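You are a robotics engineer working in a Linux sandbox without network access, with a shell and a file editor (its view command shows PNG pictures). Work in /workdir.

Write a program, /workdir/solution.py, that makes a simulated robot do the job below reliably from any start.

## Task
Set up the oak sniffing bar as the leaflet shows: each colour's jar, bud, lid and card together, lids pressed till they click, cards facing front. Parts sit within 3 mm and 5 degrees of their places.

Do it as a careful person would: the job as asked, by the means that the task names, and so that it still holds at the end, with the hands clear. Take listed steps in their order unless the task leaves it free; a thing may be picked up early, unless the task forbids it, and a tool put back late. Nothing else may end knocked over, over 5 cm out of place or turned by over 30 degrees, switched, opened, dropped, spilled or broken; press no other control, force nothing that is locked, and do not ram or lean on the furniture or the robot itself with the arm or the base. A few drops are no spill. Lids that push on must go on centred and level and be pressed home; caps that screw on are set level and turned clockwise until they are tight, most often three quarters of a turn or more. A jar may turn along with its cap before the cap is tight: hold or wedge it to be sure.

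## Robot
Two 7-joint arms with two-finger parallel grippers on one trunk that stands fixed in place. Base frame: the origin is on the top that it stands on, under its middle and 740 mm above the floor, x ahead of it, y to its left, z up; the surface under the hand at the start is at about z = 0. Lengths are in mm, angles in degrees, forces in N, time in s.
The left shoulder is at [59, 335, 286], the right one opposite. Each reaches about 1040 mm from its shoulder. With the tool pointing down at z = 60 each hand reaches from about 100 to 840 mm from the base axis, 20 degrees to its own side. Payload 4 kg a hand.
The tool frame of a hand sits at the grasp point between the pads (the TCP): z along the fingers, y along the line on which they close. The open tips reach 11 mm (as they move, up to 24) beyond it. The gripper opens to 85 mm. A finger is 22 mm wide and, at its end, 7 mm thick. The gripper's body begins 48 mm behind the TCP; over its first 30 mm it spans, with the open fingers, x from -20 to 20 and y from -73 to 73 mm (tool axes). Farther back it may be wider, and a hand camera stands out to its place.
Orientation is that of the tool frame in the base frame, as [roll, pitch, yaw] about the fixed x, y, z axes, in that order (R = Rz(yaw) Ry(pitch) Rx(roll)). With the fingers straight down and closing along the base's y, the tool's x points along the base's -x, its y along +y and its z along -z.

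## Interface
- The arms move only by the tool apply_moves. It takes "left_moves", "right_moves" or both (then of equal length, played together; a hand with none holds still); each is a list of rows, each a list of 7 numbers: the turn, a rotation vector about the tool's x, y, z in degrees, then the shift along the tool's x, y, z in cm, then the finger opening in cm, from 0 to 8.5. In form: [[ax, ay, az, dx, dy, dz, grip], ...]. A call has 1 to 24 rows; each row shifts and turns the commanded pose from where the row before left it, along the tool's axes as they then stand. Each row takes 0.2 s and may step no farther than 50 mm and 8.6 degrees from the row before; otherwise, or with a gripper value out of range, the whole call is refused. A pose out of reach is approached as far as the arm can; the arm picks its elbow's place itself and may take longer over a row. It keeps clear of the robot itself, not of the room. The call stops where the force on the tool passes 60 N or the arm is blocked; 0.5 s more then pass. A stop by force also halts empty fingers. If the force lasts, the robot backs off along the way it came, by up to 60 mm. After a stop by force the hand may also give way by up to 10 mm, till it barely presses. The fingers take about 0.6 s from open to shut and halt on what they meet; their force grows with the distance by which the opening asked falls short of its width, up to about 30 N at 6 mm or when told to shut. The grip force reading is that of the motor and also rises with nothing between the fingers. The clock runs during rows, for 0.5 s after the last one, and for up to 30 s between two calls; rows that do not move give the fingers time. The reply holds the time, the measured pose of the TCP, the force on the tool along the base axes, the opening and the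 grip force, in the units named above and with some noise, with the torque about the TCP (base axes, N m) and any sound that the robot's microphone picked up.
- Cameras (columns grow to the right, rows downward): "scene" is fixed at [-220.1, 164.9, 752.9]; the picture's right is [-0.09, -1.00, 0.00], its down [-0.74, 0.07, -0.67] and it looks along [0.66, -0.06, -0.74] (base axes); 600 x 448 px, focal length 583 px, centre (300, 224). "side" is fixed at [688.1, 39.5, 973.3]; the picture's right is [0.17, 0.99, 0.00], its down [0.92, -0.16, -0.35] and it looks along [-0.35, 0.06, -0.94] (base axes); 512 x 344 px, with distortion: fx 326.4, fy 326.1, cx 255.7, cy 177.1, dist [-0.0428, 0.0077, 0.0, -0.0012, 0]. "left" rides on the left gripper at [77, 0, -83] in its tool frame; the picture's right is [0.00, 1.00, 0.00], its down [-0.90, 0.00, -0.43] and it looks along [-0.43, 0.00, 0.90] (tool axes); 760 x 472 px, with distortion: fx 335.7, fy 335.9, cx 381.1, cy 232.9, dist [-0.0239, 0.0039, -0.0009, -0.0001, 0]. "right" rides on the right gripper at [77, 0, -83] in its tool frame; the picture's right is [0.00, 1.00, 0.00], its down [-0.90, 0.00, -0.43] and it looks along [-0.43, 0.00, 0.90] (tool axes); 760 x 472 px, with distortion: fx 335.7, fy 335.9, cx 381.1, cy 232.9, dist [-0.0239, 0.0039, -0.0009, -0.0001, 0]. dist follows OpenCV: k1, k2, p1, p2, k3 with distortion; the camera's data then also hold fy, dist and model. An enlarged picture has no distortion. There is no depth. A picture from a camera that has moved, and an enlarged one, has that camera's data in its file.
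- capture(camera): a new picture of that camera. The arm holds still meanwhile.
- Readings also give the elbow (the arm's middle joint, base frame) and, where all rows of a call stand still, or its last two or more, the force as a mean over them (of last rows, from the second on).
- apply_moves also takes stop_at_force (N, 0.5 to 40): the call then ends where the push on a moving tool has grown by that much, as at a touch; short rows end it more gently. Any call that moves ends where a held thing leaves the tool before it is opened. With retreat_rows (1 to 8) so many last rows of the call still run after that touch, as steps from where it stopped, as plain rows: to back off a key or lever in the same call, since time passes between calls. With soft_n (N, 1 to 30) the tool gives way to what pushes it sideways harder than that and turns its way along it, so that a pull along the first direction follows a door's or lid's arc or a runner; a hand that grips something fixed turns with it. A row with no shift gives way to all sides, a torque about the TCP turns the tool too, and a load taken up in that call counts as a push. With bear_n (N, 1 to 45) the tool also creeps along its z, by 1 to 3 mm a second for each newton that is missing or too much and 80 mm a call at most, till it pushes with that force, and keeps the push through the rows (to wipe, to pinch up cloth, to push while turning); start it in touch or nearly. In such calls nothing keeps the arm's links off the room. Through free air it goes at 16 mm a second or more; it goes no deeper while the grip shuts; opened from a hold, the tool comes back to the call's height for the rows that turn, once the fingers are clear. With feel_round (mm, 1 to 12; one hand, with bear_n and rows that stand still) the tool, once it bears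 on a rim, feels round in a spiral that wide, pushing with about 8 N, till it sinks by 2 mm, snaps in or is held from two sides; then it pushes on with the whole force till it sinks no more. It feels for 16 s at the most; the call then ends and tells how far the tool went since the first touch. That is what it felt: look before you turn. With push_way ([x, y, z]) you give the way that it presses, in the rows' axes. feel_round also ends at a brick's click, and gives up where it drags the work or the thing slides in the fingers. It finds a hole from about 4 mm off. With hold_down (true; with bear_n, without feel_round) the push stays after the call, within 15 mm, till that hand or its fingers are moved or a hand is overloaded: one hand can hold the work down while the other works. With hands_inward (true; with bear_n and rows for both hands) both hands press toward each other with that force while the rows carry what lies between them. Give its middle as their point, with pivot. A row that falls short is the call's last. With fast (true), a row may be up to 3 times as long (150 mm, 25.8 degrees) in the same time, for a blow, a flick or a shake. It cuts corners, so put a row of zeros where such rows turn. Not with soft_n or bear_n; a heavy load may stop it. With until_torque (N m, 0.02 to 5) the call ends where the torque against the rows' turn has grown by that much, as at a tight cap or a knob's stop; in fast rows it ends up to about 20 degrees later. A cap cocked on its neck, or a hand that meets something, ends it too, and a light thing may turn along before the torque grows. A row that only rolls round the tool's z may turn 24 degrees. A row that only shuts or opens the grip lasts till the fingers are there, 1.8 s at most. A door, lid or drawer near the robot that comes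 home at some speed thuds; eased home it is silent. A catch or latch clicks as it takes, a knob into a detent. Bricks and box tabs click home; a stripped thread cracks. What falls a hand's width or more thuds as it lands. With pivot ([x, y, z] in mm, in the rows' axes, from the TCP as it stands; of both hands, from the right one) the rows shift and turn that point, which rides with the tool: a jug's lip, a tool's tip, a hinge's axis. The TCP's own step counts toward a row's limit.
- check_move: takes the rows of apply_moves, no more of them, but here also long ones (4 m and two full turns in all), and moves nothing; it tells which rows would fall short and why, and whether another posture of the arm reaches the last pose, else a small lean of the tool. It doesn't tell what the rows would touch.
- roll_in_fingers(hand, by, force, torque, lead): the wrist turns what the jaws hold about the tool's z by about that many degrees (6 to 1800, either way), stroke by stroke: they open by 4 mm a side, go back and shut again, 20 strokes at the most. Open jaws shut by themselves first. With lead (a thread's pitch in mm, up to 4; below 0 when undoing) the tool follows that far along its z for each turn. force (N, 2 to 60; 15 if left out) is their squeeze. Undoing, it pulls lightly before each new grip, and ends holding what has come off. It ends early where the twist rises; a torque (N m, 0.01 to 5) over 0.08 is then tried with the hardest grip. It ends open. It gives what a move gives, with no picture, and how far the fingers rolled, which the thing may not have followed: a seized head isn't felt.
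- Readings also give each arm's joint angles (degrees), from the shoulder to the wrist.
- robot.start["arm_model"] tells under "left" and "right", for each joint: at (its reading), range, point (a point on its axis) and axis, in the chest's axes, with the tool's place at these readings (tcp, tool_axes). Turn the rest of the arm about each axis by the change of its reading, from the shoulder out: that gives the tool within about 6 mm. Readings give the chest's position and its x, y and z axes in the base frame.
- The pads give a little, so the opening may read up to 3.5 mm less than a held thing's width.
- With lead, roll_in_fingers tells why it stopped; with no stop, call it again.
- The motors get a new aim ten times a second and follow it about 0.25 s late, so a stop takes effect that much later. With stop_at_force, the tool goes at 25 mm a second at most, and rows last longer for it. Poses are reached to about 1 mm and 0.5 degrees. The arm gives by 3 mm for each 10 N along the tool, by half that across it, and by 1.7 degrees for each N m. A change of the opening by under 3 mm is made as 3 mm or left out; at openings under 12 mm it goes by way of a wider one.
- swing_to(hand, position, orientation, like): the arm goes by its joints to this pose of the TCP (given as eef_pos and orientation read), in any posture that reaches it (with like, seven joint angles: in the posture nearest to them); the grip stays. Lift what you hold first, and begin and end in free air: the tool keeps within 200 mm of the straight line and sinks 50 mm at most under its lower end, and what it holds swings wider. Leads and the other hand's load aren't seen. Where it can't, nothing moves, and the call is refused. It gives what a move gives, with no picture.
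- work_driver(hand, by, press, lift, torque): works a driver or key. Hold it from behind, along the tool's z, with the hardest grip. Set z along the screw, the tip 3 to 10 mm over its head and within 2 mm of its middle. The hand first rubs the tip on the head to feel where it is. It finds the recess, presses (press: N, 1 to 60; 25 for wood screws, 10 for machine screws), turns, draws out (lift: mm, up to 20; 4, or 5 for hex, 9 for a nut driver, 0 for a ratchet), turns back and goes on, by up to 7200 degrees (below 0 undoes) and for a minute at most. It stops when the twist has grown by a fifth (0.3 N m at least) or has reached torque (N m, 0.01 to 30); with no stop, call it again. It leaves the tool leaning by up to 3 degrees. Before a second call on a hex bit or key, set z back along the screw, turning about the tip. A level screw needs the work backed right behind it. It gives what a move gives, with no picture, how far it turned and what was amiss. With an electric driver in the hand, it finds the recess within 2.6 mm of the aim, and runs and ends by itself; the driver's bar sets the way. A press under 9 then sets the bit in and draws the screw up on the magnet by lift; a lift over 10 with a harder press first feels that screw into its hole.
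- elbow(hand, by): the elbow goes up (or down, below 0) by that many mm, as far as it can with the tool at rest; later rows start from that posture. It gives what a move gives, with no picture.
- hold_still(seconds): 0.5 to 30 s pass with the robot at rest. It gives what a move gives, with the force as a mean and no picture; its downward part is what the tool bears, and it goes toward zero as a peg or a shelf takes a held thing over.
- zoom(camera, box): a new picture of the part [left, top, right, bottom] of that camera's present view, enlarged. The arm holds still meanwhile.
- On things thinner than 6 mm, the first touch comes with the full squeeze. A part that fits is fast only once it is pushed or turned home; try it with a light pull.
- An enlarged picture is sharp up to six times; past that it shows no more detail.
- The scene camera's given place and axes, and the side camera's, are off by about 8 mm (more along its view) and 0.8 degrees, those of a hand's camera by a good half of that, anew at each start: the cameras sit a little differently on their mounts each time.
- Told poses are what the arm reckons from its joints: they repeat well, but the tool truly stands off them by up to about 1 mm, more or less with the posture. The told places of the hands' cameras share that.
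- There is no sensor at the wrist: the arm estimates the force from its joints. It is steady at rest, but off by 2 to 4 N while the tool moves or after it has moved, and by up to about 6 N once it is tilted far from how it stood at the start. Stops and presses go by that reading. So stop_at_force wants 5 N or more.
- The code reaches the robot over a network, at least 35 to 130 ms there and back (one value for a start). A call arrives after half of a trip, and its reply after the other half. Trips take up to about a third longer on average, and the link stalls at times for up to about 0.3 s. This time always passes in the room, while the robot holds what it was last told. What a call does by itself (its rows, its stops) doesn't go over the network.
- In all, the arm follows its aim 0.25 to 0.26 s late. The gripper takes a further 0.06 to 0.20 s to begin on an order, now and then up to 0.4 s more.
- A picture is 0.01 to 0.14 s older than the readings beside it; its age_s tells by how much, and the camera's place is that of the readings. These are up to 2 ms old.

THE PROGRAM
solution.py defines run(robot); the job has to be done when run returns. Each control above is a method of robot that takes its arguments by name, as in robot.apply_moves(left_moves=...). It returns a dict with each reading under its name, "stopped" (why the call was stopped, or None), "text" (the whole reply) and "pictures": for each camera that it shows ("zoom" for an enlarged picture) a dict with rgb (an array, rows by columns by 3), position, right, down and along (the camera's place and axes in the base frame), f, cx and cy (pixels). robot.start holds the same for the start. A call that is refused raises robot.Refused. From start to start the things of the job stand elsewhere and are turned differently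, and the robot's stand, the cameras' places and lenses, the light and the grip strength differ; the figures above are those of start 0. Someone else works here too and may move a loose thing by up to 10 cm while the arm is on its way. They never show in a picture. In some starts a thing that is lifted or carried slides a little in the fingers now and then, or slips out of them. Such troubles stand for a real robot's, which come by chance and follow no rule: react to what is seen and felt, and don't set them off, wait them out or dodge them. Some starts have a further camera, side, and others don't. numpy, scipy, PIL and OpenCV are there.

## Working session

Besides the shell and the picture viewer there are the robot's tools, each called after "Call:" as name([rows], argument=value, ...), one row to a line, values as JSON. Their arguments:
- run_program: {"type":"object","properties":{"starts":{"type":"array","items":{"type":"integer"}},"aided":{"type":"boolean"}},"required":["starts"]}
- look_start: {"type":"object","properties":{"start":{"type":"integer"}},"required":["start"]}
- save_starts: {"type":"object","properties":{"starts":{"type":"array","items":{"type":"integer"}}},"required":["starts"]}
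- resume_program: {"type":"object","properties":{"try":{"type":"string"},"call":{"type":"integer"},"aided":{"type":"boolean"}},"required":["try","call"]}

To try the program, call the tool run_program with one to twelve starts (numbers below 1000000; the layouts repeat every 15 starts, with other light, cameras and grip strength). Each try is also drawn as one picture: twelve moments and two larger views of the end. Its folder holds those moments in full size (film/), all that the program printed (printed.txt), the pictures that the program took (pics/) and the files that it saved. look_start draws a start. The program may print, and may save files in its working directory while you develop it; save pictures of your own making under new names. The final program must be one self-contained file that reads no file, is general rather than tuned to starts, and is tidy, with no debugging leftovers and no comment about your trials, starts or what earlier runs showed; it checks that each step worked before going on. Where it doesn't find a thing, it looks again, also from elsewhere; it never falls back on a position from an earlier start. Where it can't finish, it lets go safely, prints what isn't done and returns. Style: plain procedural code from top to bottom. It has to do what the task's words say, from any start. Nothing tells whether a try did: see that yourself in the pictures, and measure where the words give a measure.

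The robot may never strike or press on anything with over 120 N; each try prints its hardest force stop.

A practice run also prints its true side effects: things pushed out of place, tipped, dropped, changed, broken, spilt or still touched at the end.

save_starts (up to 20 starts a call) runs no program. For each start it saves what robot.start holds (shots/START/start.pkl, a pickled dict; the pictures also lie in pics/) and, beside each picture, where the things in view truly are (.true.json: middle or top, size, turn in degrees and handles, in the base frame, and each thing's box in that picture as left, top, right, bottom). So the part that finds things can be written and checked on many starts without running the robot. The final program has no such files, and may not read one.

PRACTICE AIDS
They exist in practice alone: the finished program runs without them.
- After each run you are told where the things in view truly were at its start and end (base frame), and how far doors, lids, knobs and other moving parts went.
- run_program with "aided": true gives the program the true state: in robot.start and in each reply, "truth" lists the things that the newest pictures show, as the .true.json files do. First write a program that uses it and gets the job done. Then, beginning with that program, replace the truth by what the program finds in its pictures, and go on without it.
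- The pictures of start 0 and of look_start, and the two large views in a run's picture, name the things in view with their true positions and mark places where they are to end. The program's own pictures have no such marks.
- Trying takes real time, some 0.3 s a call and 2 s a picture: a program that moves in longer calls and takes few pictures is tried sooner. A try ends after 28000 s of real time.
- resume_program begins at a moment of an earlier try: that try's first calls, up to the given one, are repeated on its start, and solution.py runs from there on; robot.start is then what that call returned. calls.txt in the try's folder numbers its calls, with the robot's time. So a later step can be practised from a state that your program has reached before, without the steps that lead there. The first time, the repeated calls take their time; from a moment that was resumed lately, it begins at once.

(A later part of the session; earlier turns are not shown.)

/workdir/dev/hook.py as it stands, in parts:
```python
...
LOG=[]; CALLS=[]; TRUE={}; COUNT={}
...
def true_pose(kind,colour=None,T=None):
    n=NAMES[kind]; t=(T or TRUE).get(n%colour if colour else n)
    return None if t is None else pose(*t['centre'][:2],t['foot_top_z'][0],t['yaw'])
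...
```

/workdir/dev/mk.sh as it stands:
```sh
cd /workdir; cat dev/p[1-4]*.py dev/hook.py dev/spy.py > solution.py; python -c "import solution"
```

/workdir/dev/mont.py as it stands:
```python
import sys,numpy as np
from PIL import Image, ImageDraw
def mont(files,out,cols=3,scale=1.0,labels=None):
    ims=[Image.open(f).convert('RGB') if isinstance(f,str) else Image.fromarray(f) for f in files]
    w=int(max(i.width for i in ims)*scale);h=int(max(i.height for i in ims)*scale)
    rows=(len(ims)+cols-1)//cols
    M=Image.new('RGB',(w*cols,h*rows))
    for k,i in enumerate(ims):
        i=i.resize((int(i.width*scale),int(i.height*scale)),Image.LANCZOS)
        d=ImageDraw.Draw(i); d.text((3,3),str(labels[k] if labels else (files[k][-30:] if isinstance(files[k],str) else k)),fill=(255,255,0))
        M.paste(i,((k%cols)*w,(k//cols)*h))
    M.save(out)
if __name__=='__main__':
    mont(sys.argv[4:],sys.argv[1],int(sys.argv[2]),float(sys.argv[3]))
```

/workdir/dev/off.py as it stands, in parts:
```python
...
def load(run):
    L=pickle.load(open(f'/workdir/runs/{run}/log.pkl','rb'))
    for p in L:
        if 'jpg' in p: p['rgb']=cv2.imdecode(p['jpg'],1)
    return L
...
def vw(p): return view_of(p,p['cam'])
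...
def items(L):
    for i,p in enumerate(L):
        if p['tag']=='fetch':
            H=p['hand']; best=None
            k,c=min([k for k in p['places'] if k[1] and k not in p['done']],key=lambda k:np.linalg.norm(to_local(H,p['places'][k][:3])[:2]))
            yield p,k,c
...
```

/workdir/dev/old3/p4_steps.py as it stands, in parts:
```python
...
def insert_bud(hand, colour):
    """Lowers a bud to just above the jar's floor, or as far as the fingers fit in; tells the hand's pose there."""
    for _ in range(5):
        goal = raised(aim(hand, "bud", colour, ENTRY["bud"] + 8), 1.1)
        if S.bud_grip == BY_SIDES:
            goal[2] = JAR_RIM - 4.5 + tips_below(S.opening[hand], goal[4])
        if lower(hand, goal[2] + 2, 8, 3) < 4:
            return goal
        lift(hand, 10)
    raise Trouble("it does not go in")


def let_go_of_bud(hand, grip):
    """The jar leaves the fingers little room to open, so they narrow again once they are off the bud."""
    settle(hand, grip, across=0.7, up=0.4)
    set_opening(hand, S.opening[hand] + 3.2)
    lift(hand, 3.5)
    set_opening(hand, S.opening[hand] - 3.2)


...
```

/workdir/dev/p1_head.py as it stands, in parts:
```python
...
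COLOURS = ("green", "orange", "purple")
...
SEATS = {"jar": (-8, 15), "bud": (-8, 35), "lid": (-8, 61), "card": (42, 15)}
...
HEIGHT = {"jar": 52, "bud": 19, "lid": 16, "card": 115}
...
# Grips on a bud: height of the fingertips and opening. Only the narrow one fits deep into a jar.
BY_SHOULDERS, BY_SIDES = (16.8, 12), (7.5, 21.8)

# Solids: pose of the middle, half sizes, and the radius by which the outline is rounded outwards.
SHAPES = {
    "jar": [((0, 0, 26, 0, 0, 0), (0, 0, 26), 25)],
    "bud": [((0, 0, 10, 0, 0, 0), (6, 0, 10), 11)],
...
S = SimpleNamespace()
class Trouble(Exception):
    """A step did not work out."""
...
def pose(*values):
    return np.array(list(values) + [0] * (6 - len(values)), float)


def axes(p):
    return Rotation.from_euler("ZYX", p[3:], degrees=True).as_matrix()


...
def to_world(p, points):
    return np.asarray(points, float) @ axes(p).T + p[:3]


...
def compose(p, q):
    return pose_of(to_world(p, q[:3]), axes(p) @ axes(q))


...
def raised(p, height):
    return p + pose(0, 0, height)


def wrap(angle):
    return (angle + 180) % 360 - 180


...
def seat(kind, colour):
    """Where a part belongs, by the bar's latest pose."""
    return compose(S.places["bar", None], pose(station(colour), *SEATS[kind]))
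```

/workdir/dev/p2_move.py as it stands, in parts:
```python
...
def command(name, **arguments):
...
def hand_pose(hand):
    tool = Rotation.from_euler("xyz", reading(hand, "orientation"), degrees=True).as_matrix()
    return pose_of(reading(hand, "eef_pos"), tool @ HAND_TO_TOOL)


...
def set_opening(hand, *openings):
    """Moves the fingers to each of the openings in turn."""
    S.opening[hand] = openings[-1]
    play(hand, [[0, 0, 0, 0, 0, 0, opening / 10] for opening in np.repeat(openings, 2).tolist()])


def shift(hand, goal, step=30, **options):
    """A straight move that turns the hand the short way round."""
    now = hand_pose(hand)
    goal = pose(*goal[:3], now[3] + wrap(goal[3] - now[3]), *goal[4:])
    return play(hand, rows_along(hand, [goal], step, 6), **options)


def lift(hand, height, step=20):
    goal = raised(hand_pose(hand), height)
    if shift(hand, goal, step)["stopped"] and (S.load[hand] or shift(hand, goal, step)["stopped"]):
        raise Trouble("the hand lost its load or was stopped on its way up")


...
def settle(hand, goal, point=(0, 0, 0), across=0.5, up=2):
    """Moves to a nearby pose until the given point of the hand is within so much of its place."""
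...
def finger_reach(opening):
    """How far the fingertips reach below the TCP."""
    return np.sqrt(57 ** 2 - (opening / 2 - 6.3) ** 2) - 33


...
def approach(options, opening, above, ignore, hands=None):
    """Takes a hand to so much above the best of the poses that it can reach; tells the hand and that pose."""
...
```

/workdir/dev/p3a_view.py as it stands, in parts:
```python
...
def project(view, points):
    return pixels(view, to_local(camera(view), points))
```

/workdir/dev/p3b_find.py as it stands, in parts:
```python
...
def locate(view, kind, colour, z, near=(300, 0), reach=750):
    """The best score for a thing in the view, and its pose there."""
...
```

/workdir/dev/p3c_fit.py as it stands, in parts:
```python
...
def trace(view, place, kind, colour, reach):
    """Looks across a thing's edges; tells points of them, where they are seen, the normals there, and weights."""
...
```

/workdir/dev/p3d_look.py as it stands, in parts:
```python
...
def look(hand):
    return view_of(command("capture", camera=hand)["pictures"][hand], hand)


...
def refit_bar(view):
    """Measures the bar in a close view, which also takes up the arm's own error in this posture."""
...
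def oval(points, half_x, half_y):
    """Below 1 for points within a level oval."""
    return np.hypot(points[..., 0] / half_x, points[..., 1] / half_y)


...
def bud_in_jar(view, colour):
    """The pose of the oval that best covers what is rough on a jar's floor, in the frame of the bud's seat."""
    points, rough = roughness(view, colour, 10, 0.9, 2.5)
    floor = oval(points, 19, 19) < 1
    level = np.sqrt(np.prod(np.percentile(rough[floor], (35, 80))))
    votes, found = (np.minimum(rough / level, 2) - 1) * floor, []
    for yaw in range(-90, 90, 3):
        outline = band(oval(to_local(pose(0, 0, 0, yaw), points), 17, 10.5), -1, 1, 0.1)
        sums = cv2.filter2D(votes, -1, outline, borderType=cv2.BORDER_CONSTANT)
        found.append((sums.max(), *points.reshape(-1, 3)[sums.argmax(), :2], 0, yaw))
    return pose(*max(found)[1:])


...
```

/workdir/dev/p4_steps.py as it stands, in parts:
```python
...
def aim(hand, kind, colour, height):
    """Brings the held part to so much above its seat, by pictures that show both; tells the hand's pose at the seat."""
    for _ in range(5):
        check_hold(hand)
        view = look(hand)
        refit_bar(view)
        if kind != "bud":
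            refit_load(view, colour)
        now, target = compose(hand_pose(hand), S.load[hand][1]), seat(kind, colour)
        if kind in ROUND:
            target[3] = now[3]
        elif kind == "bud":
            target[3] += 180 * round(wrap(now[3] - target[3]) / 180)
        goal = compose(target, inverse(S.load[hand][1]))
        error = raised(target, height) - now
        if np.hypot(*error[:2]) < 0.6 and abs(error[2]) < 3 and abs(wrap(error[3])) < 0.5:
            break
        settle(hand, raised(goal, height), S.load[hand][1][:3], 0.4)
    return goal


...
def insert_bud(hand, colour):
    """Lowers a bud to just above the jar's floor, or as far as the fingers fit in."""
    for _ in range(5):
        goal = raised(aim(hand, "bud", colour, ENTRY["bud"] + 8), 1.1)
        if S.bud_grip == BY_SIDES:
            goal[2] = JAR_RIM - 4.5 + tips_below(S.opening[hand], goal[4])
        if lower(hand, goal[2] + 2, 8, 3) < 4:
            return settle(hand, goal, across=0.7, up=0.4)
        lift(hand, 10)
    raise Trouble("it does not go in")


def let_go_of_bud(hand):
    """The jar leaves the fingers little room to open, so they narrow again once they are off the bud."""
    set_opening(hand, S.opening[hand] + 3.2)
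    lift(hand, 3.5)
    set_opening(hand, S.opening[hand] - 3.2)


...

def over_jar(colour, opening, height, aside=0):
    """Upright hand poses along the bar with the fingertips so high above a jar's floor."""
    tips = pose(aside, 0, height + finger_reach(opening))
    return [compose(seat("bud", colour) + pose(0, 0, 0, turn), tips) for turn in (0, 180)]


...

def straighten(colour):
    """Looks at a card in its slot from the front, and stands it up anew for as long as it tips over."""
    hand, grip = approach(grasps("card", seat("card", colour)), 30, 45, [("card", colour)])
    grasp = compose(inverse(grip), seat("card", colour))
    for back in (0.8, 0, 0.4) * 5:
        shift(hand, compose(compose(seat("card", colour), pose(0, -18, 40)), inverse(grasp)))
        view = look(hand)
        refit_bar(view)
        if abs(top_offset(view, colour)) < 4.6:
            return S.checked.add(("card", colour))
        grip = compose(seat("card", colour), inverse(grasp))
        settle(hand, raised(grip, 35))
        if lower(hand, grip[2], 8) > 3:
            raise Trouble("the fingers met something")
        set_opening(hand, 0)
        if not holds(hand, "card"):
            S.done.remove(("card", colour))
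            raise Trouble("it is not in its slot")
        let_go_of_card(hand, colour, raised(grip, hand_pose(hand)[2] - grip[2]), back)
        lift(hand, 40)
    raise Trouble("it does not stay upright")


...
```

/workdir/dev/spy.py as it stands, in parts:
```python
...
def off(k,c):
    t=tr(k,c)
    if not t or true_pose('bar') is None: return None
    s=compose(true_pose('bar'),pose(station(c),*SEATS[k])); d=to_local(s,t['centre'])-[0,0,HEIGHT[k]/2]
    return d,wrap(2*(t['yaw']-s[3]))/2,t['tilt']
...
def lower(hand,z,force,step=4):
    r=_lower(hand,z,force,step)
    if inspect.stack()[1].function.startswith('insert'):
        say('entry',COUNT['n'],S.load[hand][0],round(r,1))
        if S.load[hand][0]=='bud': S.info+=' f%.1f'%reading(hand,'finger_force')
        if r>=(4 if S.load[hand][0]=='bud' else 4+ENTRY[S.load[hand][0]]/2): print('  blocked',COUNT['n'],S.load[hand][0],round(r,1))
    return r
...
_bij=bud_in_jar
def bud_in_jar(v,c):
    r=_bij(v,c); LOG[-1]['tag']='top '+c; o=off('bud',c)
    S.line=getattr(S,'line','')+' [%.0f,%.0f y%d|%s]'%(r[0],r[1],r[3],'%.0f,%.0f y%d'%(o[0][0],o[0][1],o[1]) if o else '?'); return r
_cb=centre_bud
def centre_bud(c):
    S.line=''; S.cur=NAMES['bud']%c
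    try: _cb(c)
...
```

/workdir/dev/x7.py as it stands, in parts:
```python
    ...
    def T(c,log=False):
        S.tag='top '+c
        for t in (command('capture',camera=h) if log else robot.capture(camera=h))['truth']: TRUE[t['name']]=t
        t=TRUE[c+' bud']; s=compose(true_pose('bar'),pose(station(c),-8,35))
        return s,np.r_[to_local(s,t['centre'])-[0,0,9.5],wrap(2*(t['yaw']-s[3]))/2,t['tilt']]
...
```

```bash
cd /workdir && python3 - <<'EOF'
f='dev/p4_steps.py'; s=open(f).read()
s=s.replace("            return settle(hand, goal, across=0.7, up=0.4)\n","            return goal\n").replace('''as far as the fingers fit in."""''','''as far as the fingers fit in; tells the hand's pose there."""''')
s=s.replace('let_go_of_bud(hand)','let_go_of_bud(hand, grip)').replace('''    set_opening(hand, S.opening[hand] + 3.2)
    lift(hand, 3.5)''','''    settle(hand, grip, across=0.7, up=0.4)
    set_opening(hand, S.opening[hand] + 3.2)
    lift(hand, 3.5)''')
a=s.index('def over_jar'); b=s.index('def straighten')
s=s[:a]+'''def over_jar(colour, aside, height):
    """Upright poses of a shut hand, turned along the bar, with its fingertips so high above a jar's floor."""
    tips = pose(aside, 0, height + finger_reach(0))
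    return [compose(seat("bud", colour) + pose(0, 0, 0, turn), tips) for turn in (0, 180)]


def slide_bud(colour, place, depth):
    """Bears lightly on a bud with the shut fingertips, and slides it from this place in its jar to the middle."""
    hand, goal = approach(over_jar(colour, 0, HEIGHT["bud"] - depth), 0, 45, [(other, colour) for other in SEATS])
    offset = pose(*axes(seat("bud", colour))[:2] @ place[:3])
    start = goal + offset / max(oval(place, *ROOM_IN_JAR), 1)
    settle(hand, raised(start, 20))
    if lower(hand, start[2] + 4, 6, 3) < 3:
        shift(hand, start, 0.7)
    else:
        start[2] = hand_pose(hand)[2]
    shift(hand, start - offset - pose(0, 0, 0, np.clip(place[3], -30, 30)), 1)
    lift(hand, 25, 5)


def centre_bud(colour):
    """Looks into a jar from above, and slides the bud, a little more firmly each time, until it lies in the middle."""
    for depth in np.arange(1.4, 3, 0.25):
        view = look(approach(over_jar(colour, 55, 56), 0, 0, [])[0])
        refit_bar(view)
        place = bud_in_jar(view, colour)
        if np.hypot(*place[:2]) < 2 and abs(place[3]) < 4:
            return S.checked.add(("bud", colour))
        slide_bud(colour, place, depth)
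    raise Trouble("it does not stay in the middle of its jar")


'''+s[b:]
open(f,'w').write(s)
f='dev/p1_head.py'; s=open(f).read()
s=s.replace('''BY_SHOULDERS, BY_SIDES = (16.8, 12), (7.5, 21.8)
''','''BY_SHOULDERS, BY_SIDES = (16.8, 12), (7.5, 21.8)

# How far the shut fingers can move inside a jar, along the hand's x and y.
ROOM_IN_JAR = 4.5, 7.2
''')
open(f,'w').write(s)
f='dev/p3d_look.py'; s=open(f).read()
s=s.replace('''    floor = oval(points, 19, 19) < 1
    level = np.sqrt(np.prod(np.percentile(rough[floor], (35, 80))))''','''    rough = cv2.morphologyEx(rough, cv2.MORPH_CLOSE, cv2.getStructuringElement(cv2.MORPH_ELLIPSE, (7, 7)))
    floor = oval(points, 18.7, 18.7) < 1
    level = np.sqrt(np.prod(np.percentile(rough[floor], (30, 75))))''').replace('range(-90, 90, 3)','range(-90, 90)').replace('17, 10.5), -1, 1, 0.1)','16.7, 10.5), -1, 1, 0.13)')
open(f,'w').write(s)
f='dev/spy.py'; s=open(f).read()
s=s.replace("    r=_bij(v,c); LOG[-1]['tag']='top '+c; o=off('bud',c)\n","""    r=_bij(v,c); LOG[-1]['tag']='top '+c; o=off('bud',c)
    u=project(v,to_world(seat('bud',c),[(0,0,10)]))[0]; S.tag='zoom '+c
    try: command('zoom',camera=v.hand,box=[int(u[0]-110),max(int(u[1]-75),0),int(u[0]+110),int(u[1]+75)])
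    except Trouble as t: print(t)
""")
open(f,'w').write(s)
EOF
sh dev/mk.sh; grep -n "let_go_of_bud" dev/p4_steps.py
```

```text
163:def let_go_of_bud(hand, grip):
190:        let_go_of_bud(hand, grip)
```

Call:
run_program(starts=[15,23,24,27,18,45,46,47], aided=true)

```text
start 15: the program ran to its end; ended at 958 s after 785 calls; force stops 0; side effects: none; picture: runs/072_start15/film.png
truly, at the start (base frame, mm): oak jar bar middle [427.0, 78.0, 14.0], turned -153.0 degrees; green sniffing jar middle [426.0, 439.0, 26.0], turned -171.0 degrees; green bud middle [125.0, 28.0, 14.0], turned -36.0 degrees; green name card middle [247.0, -126.0, 63.0], turned -124.0 degrees; orange sniffing jar middle [540.0, 270.0, 26.0], turned -126.0 degrees; orange bud middle [167.0, 114.0, 14.0], turned -22.0 degrees; orange name card middle [279.0, -147.0, 63.0], turned -124.0 degrees; purple sniffing jar middle [398.0, 336.0, 26.0], turned -161.0 degrees; purple bud middle [146.0, 71.0, 14.0], turned -8.0 degrees; purple name card middle [216.0, -105.0, 63.0], turned -124.0 degrees; green lens lid middle [660.0, 173.0, 8.0], turned -133.0 degrees; orange lens lid middle [514.0, 365.0, 8.0], turned -129.0 degrees; purple lens lid middle [743.0, 212.0, 8.0], turned -165.0 degrees; leaflet middle [572.0, -139.0, 133.0], turned -139.0 degrees; card holder middle [246.0, -125.0, 13.0], turned -124.0 degrees
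truly, at the end (base frame, mm): oak jar bar middle [427.0, 78.0, 14.0], turned -153.0 degrees; green sniffing jar middle [510.0, 128.0, 41.0], turned 96.0 degrees; green bud middle [510.0, 129.0, 45.0], turned -148.0 degrees; green name card middle [533.0, 82.0, 73.0], turned -153.0 degrees; orange sniffing jar middle [423.0, 84.0, 41.0], turned -50.0 degrees; orange bud middle [424.0, 87.0, 45.0], turned 30.0 degrees; orange name card middle [447.0, 39.0, 73.0], turned -153.0 degrees; purple sniffing jar middle [338.0, 41.0, 41.0], turned -165.0 degrees; purple bud middle [339.0, 42.0, 45.0], turned 25.0 degrees; purple name card middle [359.0, -3.0, 73.0], turned -153.0 degrees; green lens lid middle [510.0, 128.0, 69.0], turned -166.0 degrees; orange lens lid middle [423.0, 84.0, 69.0], turned -177.0 degrees; purple lens lid middle [338.0, 41.0, 69.0], turned -168.0 degrees
  unwind 177 carry left
TROUBLE 234 set_up bud green it slips out of the fingers
  MOVED 239 green bud by 11 z14 t0
C g  [3,-2 y-2|2,-2 y2] [-1,-1 y-2|-0,-0 y4] t0
C o  [-4,-4 y-6|-4,-4 y-2] [-1,-1 y3|-1,-0 y3] t60
C p  [0,2 y1|-1,2 y-2] [-2,-1 y0|-2,-2 y-2] [0,-1 y2|-1,-1 y-2] t0
g3 o3 ppppppppp-0 g3 o4 
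785 957.5

start 23: the program ran to its end; ended at 1071 s after 853 calls; force stops 0; side effects: none; picture: runs/072_start23/film.png
truly, at the start (base frame, mm): oak jar bar middle [292.0, -77.0, 14.0], turned -37.0 degrees; green sniffing jar middle [2.0, 148.0, 26.0], turned -65.0 degrees; green bud middle [388.0, -388.0, 14.0], turned 32.0 degrees; green name card middle [525.0, -196.0, 63.0], turned -51.0 degrees; orange sniffing jar middle [144.0, 124.0, 26.0], turned -32.0 degrees; orange bud middle [324.0, -317.0, 14.0], turned 46.0 degrees; orange name card middle [554.0, -172.0, 63.0], turned -51.0 degrees; purple sniffing jar middle [37.0, -88.0, 26.0], turned -38.0 degrees; purple bud middle [356.0, -353.0, 14.0], turned 60.0 degrees; purple name card middle [495.0, -219.0, 63.0], turned -51.0 degrees; green lens lid middle [234.0, 192.0, 8.0], turned -53.0 degrees; orange lens lid middle [64.0, 91.0, 8.0], turned -52.0 degrees; purple lens lid middle [75.0, 203.0, 8.0], turned -27.0 degrees; leaflet middle [520.0, 172.0, 133.0], turned -51.0 degrees; sample tray middle [356.0, -353.0, 4.0], turned -48.0 degrees; card holder middle [524.0, -196.0, 13.0], turned -51.0 degrees
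truly, at the end (base frame, mm): oak jar bar middle [292.0, -77.0, 14.0], turned -37.0 degrees; green sniffing jar middle [210.0, -25.0, 41.0], turned 139.0 degrees; green bud middle [209.0, -25.0, 45.0], turned 145.0 degrees; green name card middle [241.0, 15.0, 73.0], turned -37.0 degrees; orange sniffing jar middle [287.0, -83.0, 41.0], turned -67.0 degrees; orange bud middle [287.0, -82.0, 45.0], turned 145.0 degrees; orange name card middle [318.0, -43.0, 73.0], turned -37.0 degrees; purple sniffing jar middle [364.0, -141.0, 41.0], turned -121.0 degrees; purple bud middle [363.0, -141.0, 45.0], turned 142.0 degrees; purple name card middle [394.0, -102.0, 73.0], turned -37.0 degrees; green lens lid middle [210.0, -25.0, 69.0], turned -90.0 degrees; orange lens lid middle [287.0, -83.0, 69.0], turned -89.0 degrees; purple lens lid middle [364.0, -141.0, 69.0], turned 101.0 degrees
TROUBLE 211 set_up bud green it slips out of the fingers
C g  [3,4 y3|2,3 y4] [-2,-1 y-3|-2,-1 y2] t0
C o  [-3,2 y-3|-3,2 y3] [-0,-0 y4|-1,-0 y6] [-0,-0 y0|0,-1 y2] t0
C p  [-1,5 y0|-1,5 y-1] [0,-1 y2|1,-1 y-1] t0
TROUBLE 807 set_up card purple it does not stay upright
g3 o2 pppppppppppppppg3 o3 ppp0 g3 o3 
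853 1070.8

start 24: the program ran to its end; ended at 1089 s after 863 calls; force stops 1, the hardest at 60 N; side effects: none; picture: runs/072_start24/film.png
truly, at the start (base frame, mm): oak jar bar middle [360.0, -47.0, 14.0], turned -48.0 degrees; green sniffing jar middle [54.0, 110.0, 26.0], turned -51.0 degrees; green bud middle [476.0, -345.0, 14.0], turned 47.0 degrees; green name card middle [560.0, -210.0, 63.0], turned -51.0 degrees; orange sniffing jar middle [179.0, 91.0, 26.0], turned -41.0 degrees; orange bud middle [395.0, -293.0, 14.0], turned 61.0 degrees; orange name card middle [589.0, -186.0, 63.0], turned -51.0 degrees; purple sniffing jar middle [134.0, -54.0, 26.0], turned -52.0 degrees; purple bud middle [436.0, -319.0, 14.0], turned 75.0 degrees; purple name card middle [530.0, -234.0, 63.0], turned -51.0 degrees; green lens lid middle [247.0, 203.0, 8.0], turned -49.0 degrees; orange lens lid middle [123.0, 156.0, 8.0], turned -65.0 degrees; purple lens lid middle [191.0, 319.0, 8.0], turned -23.0 degrees; leaflet middle [550.0, 138.0, 133.0], turned -49.0 degrees; sample tray middle [435.0, -319.0, 4.0], turned -33.0 degrees; card holder middle [559.0, -211.0, 13.0], turned -51.0 degrees
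truly, at the end (base frame, mm): oak jar bar middle [360.0, -47.0, 14.0], turned -48.0 degrees; green sniffing jar middle [288.0, 19.0, 41.0], turned -97.0 degrees; green bud middle [483.0, -346.0, 14.0], turned 36.0 degrees; green name card middle [327.0, 53.0, 73.0], turned -48.0 degrees; orange sniffing jar middle [354.0, -52.0, 41.0], turned -28.0 degrees; orange bud middle [352.0, -50.0, 45.0], turned 131.0 degrees; orange name card middle [391.0, -19.0, 73.0], turned -48.0 degrees; purple sniffing jar middle [419.0, -123.0, 41.0], turned -11.0 degrees; purple bud middle [417.0, -121.0, 45.0], turned 129.0 degrees; purple name card middle [456.0, -89.0, 73.0], turned -48.0 degrees; green lens lid middle [247.0, 203.0, 8.0], turned -49.0 degrees; orange lens lid middle [354.0, -52.0, 69.0], turned 158.0 degrees; purple lens lid middle [419.0, -123.0, 69.0], turned 64.0 degrees
TROUBLE 221 set_up bud green it slips out of the fingers
  MOVED 226 green bud by 4 z14 t0
TROUBLE 271 set_up bud green it slips out of the fingers
TROUBLE 318 set_up bud green it slips out of the fingers
  !! stopped 497 stopped in row 4 (right hand): the force on the tool passed its limit 
TROUBLE 507 set_up bud green it slips out of the fingers
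TROUBLE 576 set_up bud green it slips out of the fingers
  MOVED 581 green bud by 7 z14 t1
C o  [2,4 y3|0,4 y2] [-1,0 y-1|-2,0 y-1] t0
C p  [-1,-1 y-3|-1,-0 y-3] t0
  unwind 681 carry right
Not done: the green bud is not set in (last trouble: it slips out of the fingers)
Not done: the green lid is not set in (last trouble: it slips out of the fingers)
g2 oooo0 p3 g2 o0 
863 1089.1

start 27: the program ran to its end; ended at 1018 s after 734 calls; force stops 0; side effects: none; picture: runs/072_start27/film.png
truly, at the start (base frame, mm): oak jar bar middle [361.0, -114.0, 14.0], turned -36.0 degrees; green sniffing jar middle [79.0, -85.0, 26.0], turned -8.0 degrees; green bud middle [543.0, -400.0, 14.0], turned 29.0 degrees; green name card middle [594.0, -282.0, 63.0], turned -48.0 degrees; orange sniffing jar middle [185.0, 56.0, 26.0], turned -37.0 degrees; orange bud middle [483.0, -325.0, 14.0], turned 43.0 degrees; orange name card middle [623.0, -257.0, 63.0], turned -48.0 degrees; purple sniffing jar middle [154.0, -33.0, 26.0], turned -39.0 degrees; purple bud middle [513.0, -362.0, 14.0], turned 57.0 degrees; purple name card middle [566.0, -307.0, 63.0], turned -48.0 degrees; green lens lid middle [265.0, 129.0, 8.0], turned -40.0 degrees; orange lens lid middle [66.0, 112.0, 8.0], turned -43.0 degrees; purple lens lid middle [134.0, 160.0, 8.0], turned -63.0 degrees; leaflet middle [588.0, 43.0, 133.0], turned -55.0 degrees; sample tray middle [513.0, -363.0, 4.0], turned -51.0 degrees; card holder middle [594.0, -283.0, 13.0], turned -48.0 degrees
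truly, at the end (base frame, mm): oak jar bar middle [361.0, -114.0, 14.0], turned -36.0 degrees; green sniffing jar middle [279.0, -64.0, 41.0], turned 159.0 degrees; green bud middle [277.0, -63.0, 45.0], turned 145.0 degrees; green name card middle [310.0, -22.0, 73.0], turned -36.0 degrees; orange sniffing jar middle [357.0, -120.0, 41.0], turned -71.0 degrees; orange bud middle [357.0, -119.0, 45.0], turned 147.0 degrees; orange name card middle [387.0, -79.0, 73.0], turned -36.0 degrees; purple sniffing jar middle [434.0, -177.0, 41.0], turned 104.0 degrees; purple bud middle [432.0, -176.0, 45.0], turned 145.0 degrees; purple name card middle [463.0, -135.0, 73.0], turned -36.0 degrees; green lens lid middle [279.0, -64.0, 69.0], turned -31.0 degrees; orange lens lid middle [357.0, -120.0, 69.0], turned 26.0 degrees; purple lens lid middle [434.0, -177.0, 69.0], turned -129.0 degrees
TROUBLE 179 set_up bud green it slips out of the fingers
  MOVED 184 green bud by 8 z14 t0
TROUBLE 350 set_up bud purple it slips out of the fingers
C g  [0,8 y-3|-1,9 y0] [-0,8 y-1|-2,8 y3] [-0,8 y-5|-1,8 y1] [1,-0 y5|-1,-0 y5] [-1,-0 y-1|-2,-0 y1] t60
C o  [-4,-3 y-6|-5,-3 y-2] [-1,-1 y2|-1,-0 y3] t1
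C p  [1,-9 y9|1,-8 y1] [0,-7 y-9|-1,-6 y-7] [-2,0 y1|-3,0 y1] t60
gg4 oo3 p3 g4 o3 
734 1017.6

start 18: the program ran to its end; ended at 373 s after 218 calls; force stops 0; side effects: none; picture: runs/072_start18/film.png
truly, at the start (base frame, mm): oak jar bar middle [302.0, -53.0, 14.0], turned -64.0 degrees; green sniffing jar middle [-6.0, 116.0, 26.0], turned -29.0 degrees; green bud middle [336.0, -415.0, 14.0], turned 14.0 degrees; green name card middle [528.0, -175.0, 63.0], turned -9.0 degrees; orange sniffing jar middle [136.0, 130.0, 26.0], turned -39.0 degrees; orange bud middle [297.0, -327.0, 14.0], turned 28.0 degrees; orange name card middle [534.0, -138.0, 63.0], turned -9.0 degrees; purple sniffing jar middle [93.0, -53.0, 26.0], turned -45.0 degrees; purple bud middle [316.0, -371.0, 14.0], turned 42.0 degrees; purple name card middle [522.0, -213.0, 63.0], turned -9.0 degrees; green lens lid middle [297.0, 169.0, 8.0], turned -51.0 degrees; orange lens lid middle [53.0, 188.0, 8.0], turned -53.0 degrees; purple lens lid middle [150.0, 260.0, 8.0], turned -56.0 degrees; card holder middle [528.0, -177.0, 13.0], turned -9.0 degrees; sample tray middle [316.0, -371.0, 4.0], turned -66.0 degrees; leaflet middle [509.0, 195.0, 133.0], turned -49.0 degrees
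truly, at the end (base frame, mm): oak jar bar middle [302.0, -53.0, 14.0], turned -64.0 degrees; green sniffing jar middle [-6.0, 116.0, 26.0], turned -29.0 degrees; green bud middle [336.0, -415.0, 14.0], turned 14.0 degrees; green name card middle [528.0, -175.0, 63.0], turned -9.0 degrees; orange sniffing jar middle [136.0, 130.0, 26.0], turned -39.0 degrees; orange bud middle [297.0, -327.0, 14.0], turned 28.0 degrees; orange name card middle [534.0, -138.0, 63.0], turned -9.0 degrees; purple sniffing jar middle [93.0, -53.0, 26.0], turned -45.0 degrees; purple bud middle [316.0, -371.0, 14.0], turned 42.0 degrees; purple name card middle [522.0, -213.0, 63.0], turned -9.0 degrees; green lens lid middle [297.0, 169.0, 8.0], turned -51.0 degrees; orange lens lid middle [53.0, 188.0, 8.0], turned -53.0 degrees; purple lens lid middle [150.0, 260.0, 8.0], turned -56.0 degrees
TROUBLE 103 survey no view shows the cards
TROUBLE 214 survey no view shows the cards
Not done: the green jar is not set in (last trouble: no view shows the cards)
Not done: the orange jar is not set in (last trouble: no view shows the cards)
Not done: the purple jar is not set in (last trouble: no view shows the cards)
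Not done: the green bud is not set in (last trouble: no view shows the cards)
Not done: the orange bud is not set in (last trouble: no view shows the cards)
Not done: the purple bud is not set in (last trouble: no view shows the cards)
Not done: the green lid is not set in (last trouble: no view shows the cards)
Not done: the orange lid is not set in (last trouble: no view shows the cards)
Not done: the purple lid is not set in (last trouble: no view shows the cards)
Not done: the green card is not set in (last trouble: no view shows the cards)
Not done: the orange card is not set in (last trouble: no view shows the cards)
Not done: the purple card is not set in (last trouble: no view shows the cards)

218 373.4

start 45: the program ran to its end; ended at 765 s after 618 calls; force stops 0; side effects: none; picture: runs/072_start45/film.png
truly, at the start (base frame, mm): oak jar bar middle [427.0, 78.0, 14.0], turned -153.0 degrees; green sniffing jar middle [426.0, 439.0, 26.0], turned -171.0 degrees; green bud middle [125.0, 28.0, 14.0], turned -36.0 degrees; green name card middle [247.0, -126.0, 63.0], turned -124.0 degrees; orange sniffing jar middle [540.0, 270.0, 26.0], turned -126.0 degrees; orange bud middle [167.0, 114.0, 14.0], turned -22.0 degrees; orange name card middle [279.0, -147.0, 63.0], turned -124.0 degrees; purple sniffing jar middle [398.0, 336.0, 26.0], turned -161.0 degrees; purple bud middle [146.0, 71.0, 14.0], turned -8.0 degrees; purple name card middle [216.0, -105.0, 63.0], turned -124.0 degrees; green lens lid middle [660.0, 173.0, 8.0], turned -133.0 degrees; orange lens lid middle [514.0, 365.0, 8.0], turned -129.0 degrees; purple lens lid middle [743.0, 212.0, 8.0], turned -165.0 degrees; leaflet middle [572.0, -138.0,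 133.0], turned -139.0 degrees; card holder middle [246.0, -125.0, 13.0], turned -124.0 degrees
truly, at the end (base frame, mm): oak jar bar middle [427.0, 78.0, 14.0], turned -153.0 degrees; green sniffing jar middle [510.0, 128.0, 41.0], turned -158.0 degrees; green bud middle [511.0, 129.0, 45.0], turned 27.0 degrees; green name card middle [533.0, 83.0, 73.0], turned -153.0 degrees; orange sniffing jar middle [424.0, 85.0, 41.0], turned -175.0 degrees; orange bud middle [425.0, 85.0, 45.0], turned 27.0 degrees; orange name card middle [447.0, 39.0, 73.0], turned -153.0 degrees; purple sniffing jar middle [339.0, 41.0, 41.0], turned 29.0 degrees; purple bud middle [339.0, 43.0, 45.0], turned 27.0 degrees; purple name card middle [361.0, -4.0, 73.0], turned -153.0 degrees; green lens lid middle [510.0, 128.0, 69.0], turned -136.0 degrees; orange lens lid middle [424.0, 85.0, 69.0], turned -102.0 degrees; purple lens lid middle [339.0, 41.0, 69.0], turned -167.0 degrees
  unwind 183 carry left
C g  [-0,0 y1|-1,0 y-1] t0
C o  [-0,0 y1|-1,1 y0] t0
C p  [1,2 y-4|-0,2 y-4] [-0,-0 y1|-2,-1 y0] t0
  MOVED 402 orange lens lid by 74 z8 t0
g3 oo3 ppp2 g3 o3 
618 765.0

start 46: the program ran to its end; ended at 861 s after 665 calls; force stops 0; side effects: none; picture: runs/072_start46/film.png
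truly, at the start (base frame, mm): oak jar bar middle [340.0, -18.0, 14.0], turned -20.0 degrees; green sniffing jar middle [48.0, 102.0, 26.0], turned -55.0 degrees; green bud middle [416.0, -390.0, 14.0], turned 56.0 degrees; green name card middle [544.0, -236.0, 63.0], turned -75.0 degrees; orange sniffing jar middle [146.0, 86.0, 26.0], turned -26.0 degrees; orange bud middle [328.0, -351.0, 14.0], turned 70.0 degrees; orange name card middle [580.0, -227.0, 63.0], turned -75.0 degrees; purple sniffing jar middle [130.0, -114.0, 26.0], turned -61.0 degrees; purple bud middle [372.0, -371.0, 14.0], turned 84.0 degrees; purple name card middle [507.0, -246.0, 63.0], turned -75.0 degrees; green lens lid middle [205.0, 165.0, 8.0], turned -62.0 degrees; orange lens lid middle [112.0, 182.0, 8.0], turned -45.0 degrees; purple lens lid middle [184.0, 311.0, 8.0], turned -40.0 degrees; leaflet middle [510.0, 179.0, 133.0], turned -50.0 degrees; sample tray middle [372.0, -371.0, 4.0], turned -24.0 degrees; card holder middle [542.0, -237.0, 13.0], turned -75.0 degrees
truly, at the end (base frame, mm): oak jar bar middle [340.0, -18.0, 14.0], turned -20.0 degrees; green sniffing jar middle [247.0, 7.0, 41.0], turned -75.0 degrees; green bud middle [247.0, 7.0, 45.0], turned 161.0 degrees; green name card middle [264.0, 55.0, 73.0], turned -20.0 degrees; orange sniffing jar middle [337.0, -25.0, 41.0], turned 75.0 degrees; orange bud middle [336.0, -26.0, 45.0], turned 164.0 degrees; orange name card middle [355.0, 23.0, 73.0], turned -20.0 degrees; purple sniffing jar middle [429.0, -57.0, 41.0], turned -20.0 degrees; purple bud middle [426.0, -58.0, 45.0], turned 159.0 degrees; purple name card middle [445.0, -8.0, 73.0], turned -20.0 degrees; green lens lid middle [247.0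, 7.0, 69.0], turned -80.0 degrees; orange lens lid middle [337.0, -25.0, 69.0], turned -33.0 degrees; purple lens lid middle [429.0, -57.0, 69.0], turned -29.0 degrees
  MOVED 112 orange sniffing jar by 63 z26 t0
TROUBLE 112 set_up jar orange it is not where it was
TROUBLE 330 set_up bud purple it slips out of the fingers
  MOVED 335 purple bud by 7 z14 t0
C g  [-2,1 y-1|-3,1 y0] [1,-0 y0|0,-1 y1] t0
C o  [-1,-1 y-1|-1,-1 y1] t0
C p  [3,-1 y3|2,-0 y1] [-1,-1 y-2|-2,-0 y-2] t0
TROUBLE 510 set_up lid purple the fingers met something
  unwind 513 look_down right
g2 o2 pp4 g2 o2 
665 861.0

start 47: the program ran to its end; ended at 886 s after 705 calls; force stops 0; side effects: none; picture: runs/072_start47/film.png
truly, at the start (base frame, mm): oak jar bar middle [354.0, -40.0, 14.0], turned -24.0 degrees; green sniffing jar middle [17.0, 147.0, 26.0], turned -73.0 degrees; green bud middle [490.0, -410.0, 14.0], turned -3.0 degrees; green name card middle [572.0, -171.0, 63.0], turned -51.0 degrees; orange sniffing jar middle [135.0, 88.0, 26.0], turned -44.0 degrees; orange bud middle [477.0, -315.0, 14.0], turned 11.0 degrees; orange name card middle [601.0, -147.0, 63.0], turned -51.0 degrees; purple sniffing jar middle [86.0, -65.0, 26.0], turned -77.0 degrees; purple bud middle [483.0, -362.0, 14.0], turned 25.0 degrees; purple name card middle [542.0, -195.0, 63.0], turned -51.0 degrees; green lens lid middle [215.0, 190.0, 8.0], turned -72.0 degrees; orange lens lid middle [93.0, 190.0, 8.0], turned -38.0 degrees; purple lens lid middle [294.0, 261.0, 8.0], turned -67.0 degrees; leaflet middle [554.0, 116.0, 133.0], turned -44.0 degrees; sample tray middle [483.0, -362.0, 4.0], turned -83.0 degrees; card holder middle [571.0, -172.0, 13.0], turned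 -51.0 degrees
truly, at the end (base frame, mm): oak jar bar middle [354.0, -40.0, 14.0], turned -24.0 degrees; green sniffing jar middle [263.0, -8.0, 41.0], turned -66.0 degrees; green bud middle [261.0, -8.0, 45.0], turned 156.0 degrees; green name card middle [285.0, 39.0, 73.0], turned -24.0 degrees; orange sniffing jar middle [351.0, -47.0, 41.0], turned -113.0 degrees; orange bud middle [350.0, -48.0, 45.0], turned 154.0 degrees; orange name card middle [373.0, -1.0, 73.0], turned -24.0 degrees; purple sniffing jar middle [439.0, -88.0, 41.0], turned -102.0 degrees; purple bud middle [440.0, -88.0, 45.0], turned -24.0 degrees; purple name card middle [460.0, -41.0, 73.0], turned -25.0 degrees; green lens lid middle [263.0, -8.0, 69.0], turned -97.0 degrees; orange lens lid middle [351.0, -47.0, 69.0], turned -61.0 degrees; purple lens lid middle [439.0, -88.0, 69.0], turned -65.0 degrees
TROUBLE 209 set_up bud green it slips out of the fingers
  MOVED 214 green bud by 7 z14 t0
C g  [3,3 y0|2,2 y0] [-1,-0 y2|-1,-0 y0] t0
C o  [2,2 y2|1,1 y1] [-2,-1 y1|-2,-2 y-1] [-1,-2 y-2|-1,-2 y-2] [-2,-1 y2|-2,-2 y0] [-0,-0 y0|-0,-1 y-2] t0
C p  [1,-0 y-3|2,-1 y0] t0
gg4 oo3 p2 g4 o3 
705 886.0
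```

```bash
cd /workdir && cat > dev/t10.py <<'EOF'
exec(open('dev/off.py').read())
L=load('072_start18'); T={}
for p in L: T.update(p['truth'])
ims=[]
for i,p in enumerate(L[:34]):
    S.places={k:v for k,v in p['places'].items() if k[0] in('bar','leaflet')}; S.done=set(); S.mount={p['cam']:p['mount']}; v=vw(p)
    if p['tag']=='calibrate': continue
    out=[]
    for k,c,z in [('holder',None,0)]+[('card',c,5) for c in COLOURS]:
        s,pl=locate(v,k,c,z); t=true_pose(k,c,T)
        out.append('%s %.2f d%s'%((c or k)[0],s,'-' if pl is None else '%d y%d'%(np.linalg.norm((pl-t)[:2]),wrap(pl[3]-t[3]))))
    print(i,p['tag'],p['cam'][0],p['hand'][:4].round(0),' | '.join(out)); ims.append(cv2.resize(p['rgb'],None,fx=.6,fy=.6,interpolation=cv2.INTER_AREA))
ims=ims[:12]
cv2.imwrite('dev/m1.png',np.vstack([np.hstack(ims[i:i+4]) for i in range(0,len(ims)-3,4)])[...,::-1])
EOF
python3 dev/t10.py
```

```text
0 look_round r [ 261. -170.  430. -170.] h 0.73 d346 y29 | g 0.43 d542 y62 | o 0.60 d288 y124 | p 0.45 d530 y37
1 look_round r [ 451. -169.  430.    0.] h 0.77 d176 y33 | g 0.48 d370 y49 | o 0.44 d299 y44 | p 0.45 d210 y123
2 look_round l [259. 170. 429. 170.] h 0.73 d340 y130 | g 0.56 d370 y128 | o 0.53 d478 y109 | p 0.46 d595 y116
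3 look_round l [450. 169. 429.  -0.] h 0.80 d173 y122 | g 0.43 d421 y-73 | o 0.42 d306 y-42 | p 0.38 d234 y123
20 look_down r [ 728. -495.  230.  -49.] h 0.63 d454 y49 | g 0.00 d- | o 0.00 d- | p 0.00 d-
21 look_round r [ 429. -330.  429.  -90.] h 0.61 d444 y47 | g 0.68 d3 y5 | o 0.28 d299 y177 | p 0.34 d257 y-170
22 look_round r [ 595. -126.  430.  113.] h 0.64 d11 y-179 | g 0.47 d478 y16 | o 0.32 d1 y-1 | p 0.44 d371 y149
23 look_round r [330. -60. 429.  80.] h 0.68 d13 y179 | g 0.44 d545 y72 | o 0.42 d512 y53 | p 0.48 d431 y80
24 look_round l [430. 329. 429.  90.] h 0.37 d839 y145 | g 0.36 d438 y164 | o 0.34 d547 y62 | p 0.46 d589 y132
25 look_round l [331.  60. 430. -80.] h 0.65 d9 y-2 | g 0.39 d584 y120 | o 0.53 d476 y104 | p 0.36 d455 y132
26 look_round l [260. 170. 430. 170.] h 0.35 d282 y88 | g 0.39 d584 y127 | o 0.52 d476 y108 | p 0.47 d591 y119
27 look_round l [450. 170. 430.   0.] h 0.71 d422 y159 | g 0.37 d419 y99 | o 0.06 d260 y149 | p 0.00 d-
28 look_round r [ 259. -170.  430. -170.] h 0.38 d882 y148 | g 0.44 d540 y75 | o 0.42 d428 y59 | p 0.45 d426 y87
29 look_round r [ 451. -170.  430.   -0.] h 0.71 d443 y139 | g 0.35 d289 y-154 | o 0.29 d2 y2 | p 0.37 d259 y-149
```

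View /workdir/dev/m1.png

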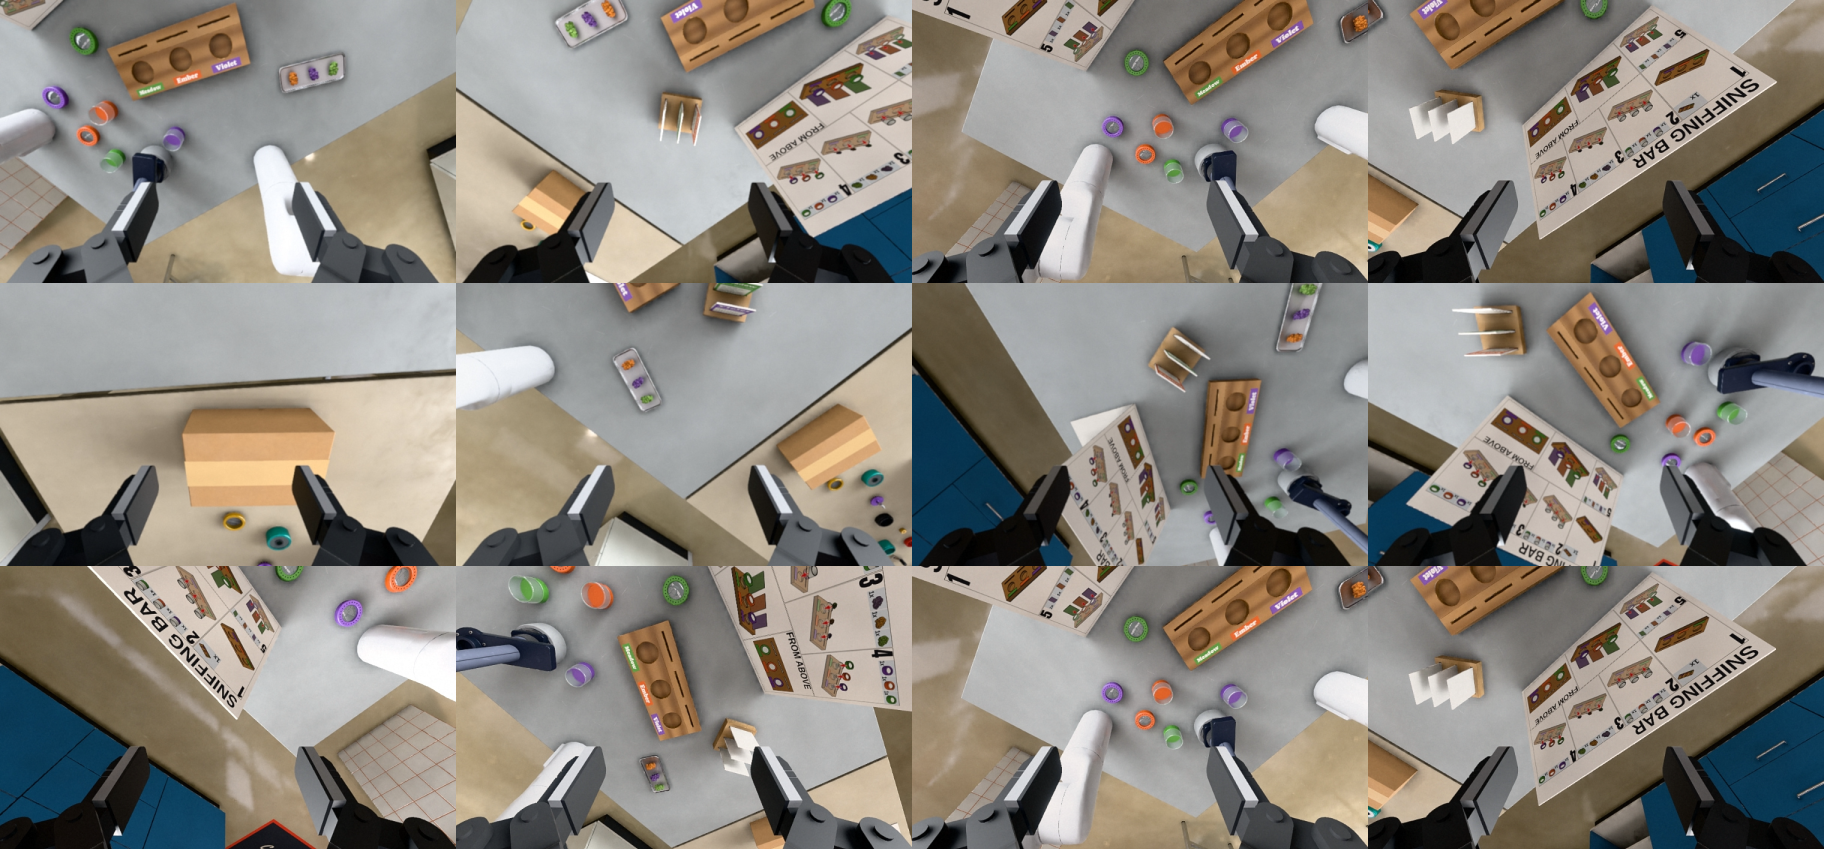

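```bash
cd /workdir && cat > dev/pinches.py <<'EOF'
import sys,re
for run in sys.argv[1:]:
    print('==',run); cur=[]; 
    for l in open(f'/workdir/runs/{run}/trace.txt'):
        m=re.search(r'gap ([\d.]+)/([\d.]+) ask ([\d.]+)',l); n=l.split()[0]; fn=l.split()[1]
        P=[float(x) for x in re.search(r'\[([^\]]*)\]',l).group(1).split()]
        if fn.startswith('set_opening<pinch') and float(m[3])<25: cur.append((float(m[3]),float(m[2]),P,'!' if 'passed' in l else ''))
        elif 'try_bud_grip' in fn.split('<')[0] and cur:
            print(n,'z%.1f p%d'%(cur[0][2][2],cur[0][2][4]),'a%.1f'%cur[-1][0],''.join(('%x'%min(15,round(c[1]*5)))+c[3] for c in cur),'-> f',m[2]); cur=[]
EOF
python3 dev/pinches.py 072_start{24,27,23,15,46,47,45}; grep -h '^grip' runs/072_start24/said.txt
```

```text
== 072_start24
221 z44.6 p0 a10.1 00000001010000010000000142222024 -> f 0.1
271 z35.1 p9 a21.9 0010021000000006 -> f 0.0
318 z35.3 p0 a22.2 00000000000006 -> f 0.0
360 z35.3 p0 a21.1 00000000000001111220018 -> f 1.3
416 z35.1 p0 a20.8 0000000000000034124415568 -> f 1.8
507 z35.1 p0 a19.9 010000000000000032222430!00000412 -> f 0.0
576 z34.9 p9 a19.9 00000000000000000000050100004226 -> f 0.3
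== 072_start27
179 z44.6 p-9 a10.6 010000220101040116202222222f -> f 0.1
235 z34.9 p0 a20.9 000000000010004244526447 -> f 0.9
301 z35.1 p10 a20.1 000110010000000202224424152002c -> f 2.1
350 z35.5 p-9 a21.8 00000000100401006 -> f 0.0
408 z34.7 p-9 a20.4 000000000100000011200022223c -> f 2.0
== 072_start23
211 z44.8 p0 a11.1 010000000000000204224246 -> f 0.0
263 z35.1 p0 a21.8 00000000001420206 -> f 0.5
307 z35.2 p0 a21.6 0000000003200000046 -> f 1.2
364 z35.1 p0 a20.7 0000000000000000530642444b -> f 2.8
== 072_start15
234 z45.5 p-10 a10.1 00000100000002423011220000003500 -> f 0.0
295 z34.2 p19 a20.8 000000000000000422453453e -> f 2.5
360 z35.4 p-10 a20.4 000000000000001014020200002a -> f 0.9
411 z35.3 p0 a21.3 000000000000010044246 -> f 1.2
== 072_start46
209 z44.2 p0 a11.0 0000000300200021026411558 -> f 1.5
267 z44.7 p0 a11.5 00000020000020000232f -> f 3.4
330 z44.8 p0 a10.1 00000000000000100200004202221244 -> f 0.0
381 z35.0 p0 a21.9 0010000100000146 -> f 0.7
== 072_start47
209 z45.7 p-9 a10.1 00000000000000000000000222000001 -> f 0.0
260 z35.1 p0 a21.6 1000000000002000336 -> f 0.7
312 z35.2 p0 a20.7 01000000000000013212206508 -> f 1.7
371 z35.5 p0 a21.4 00000000000000432246 -> f 0.7
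== 072_start45
226 z44.7 p0 a12.1 0000100000004246 -> f 1.5
274 z45.4 p-9 a11.8 0000000000010004228 -> f 0.9
321 z45.0 p0 a11.8 0000000000320004328 -> f 1.3
grip 221 g3.9 a10.1 f0.7 p0 f0.1
grip 271 g3.9 a21.9 f1.2 p9 f0.0
grip 318 g4.2 a22.2 f1.3 p0 f0.0
grip 360 g3.9 a21.1 f1.6 p0 f1.3
grip 416 g3.9 a20.8 f1.7 p0 f1.8
grip 507 g4.0 a19.9 f0.4 p0 f0.0
grip 576 g3.8 a19.9 f1.2 p9 f0.3
```

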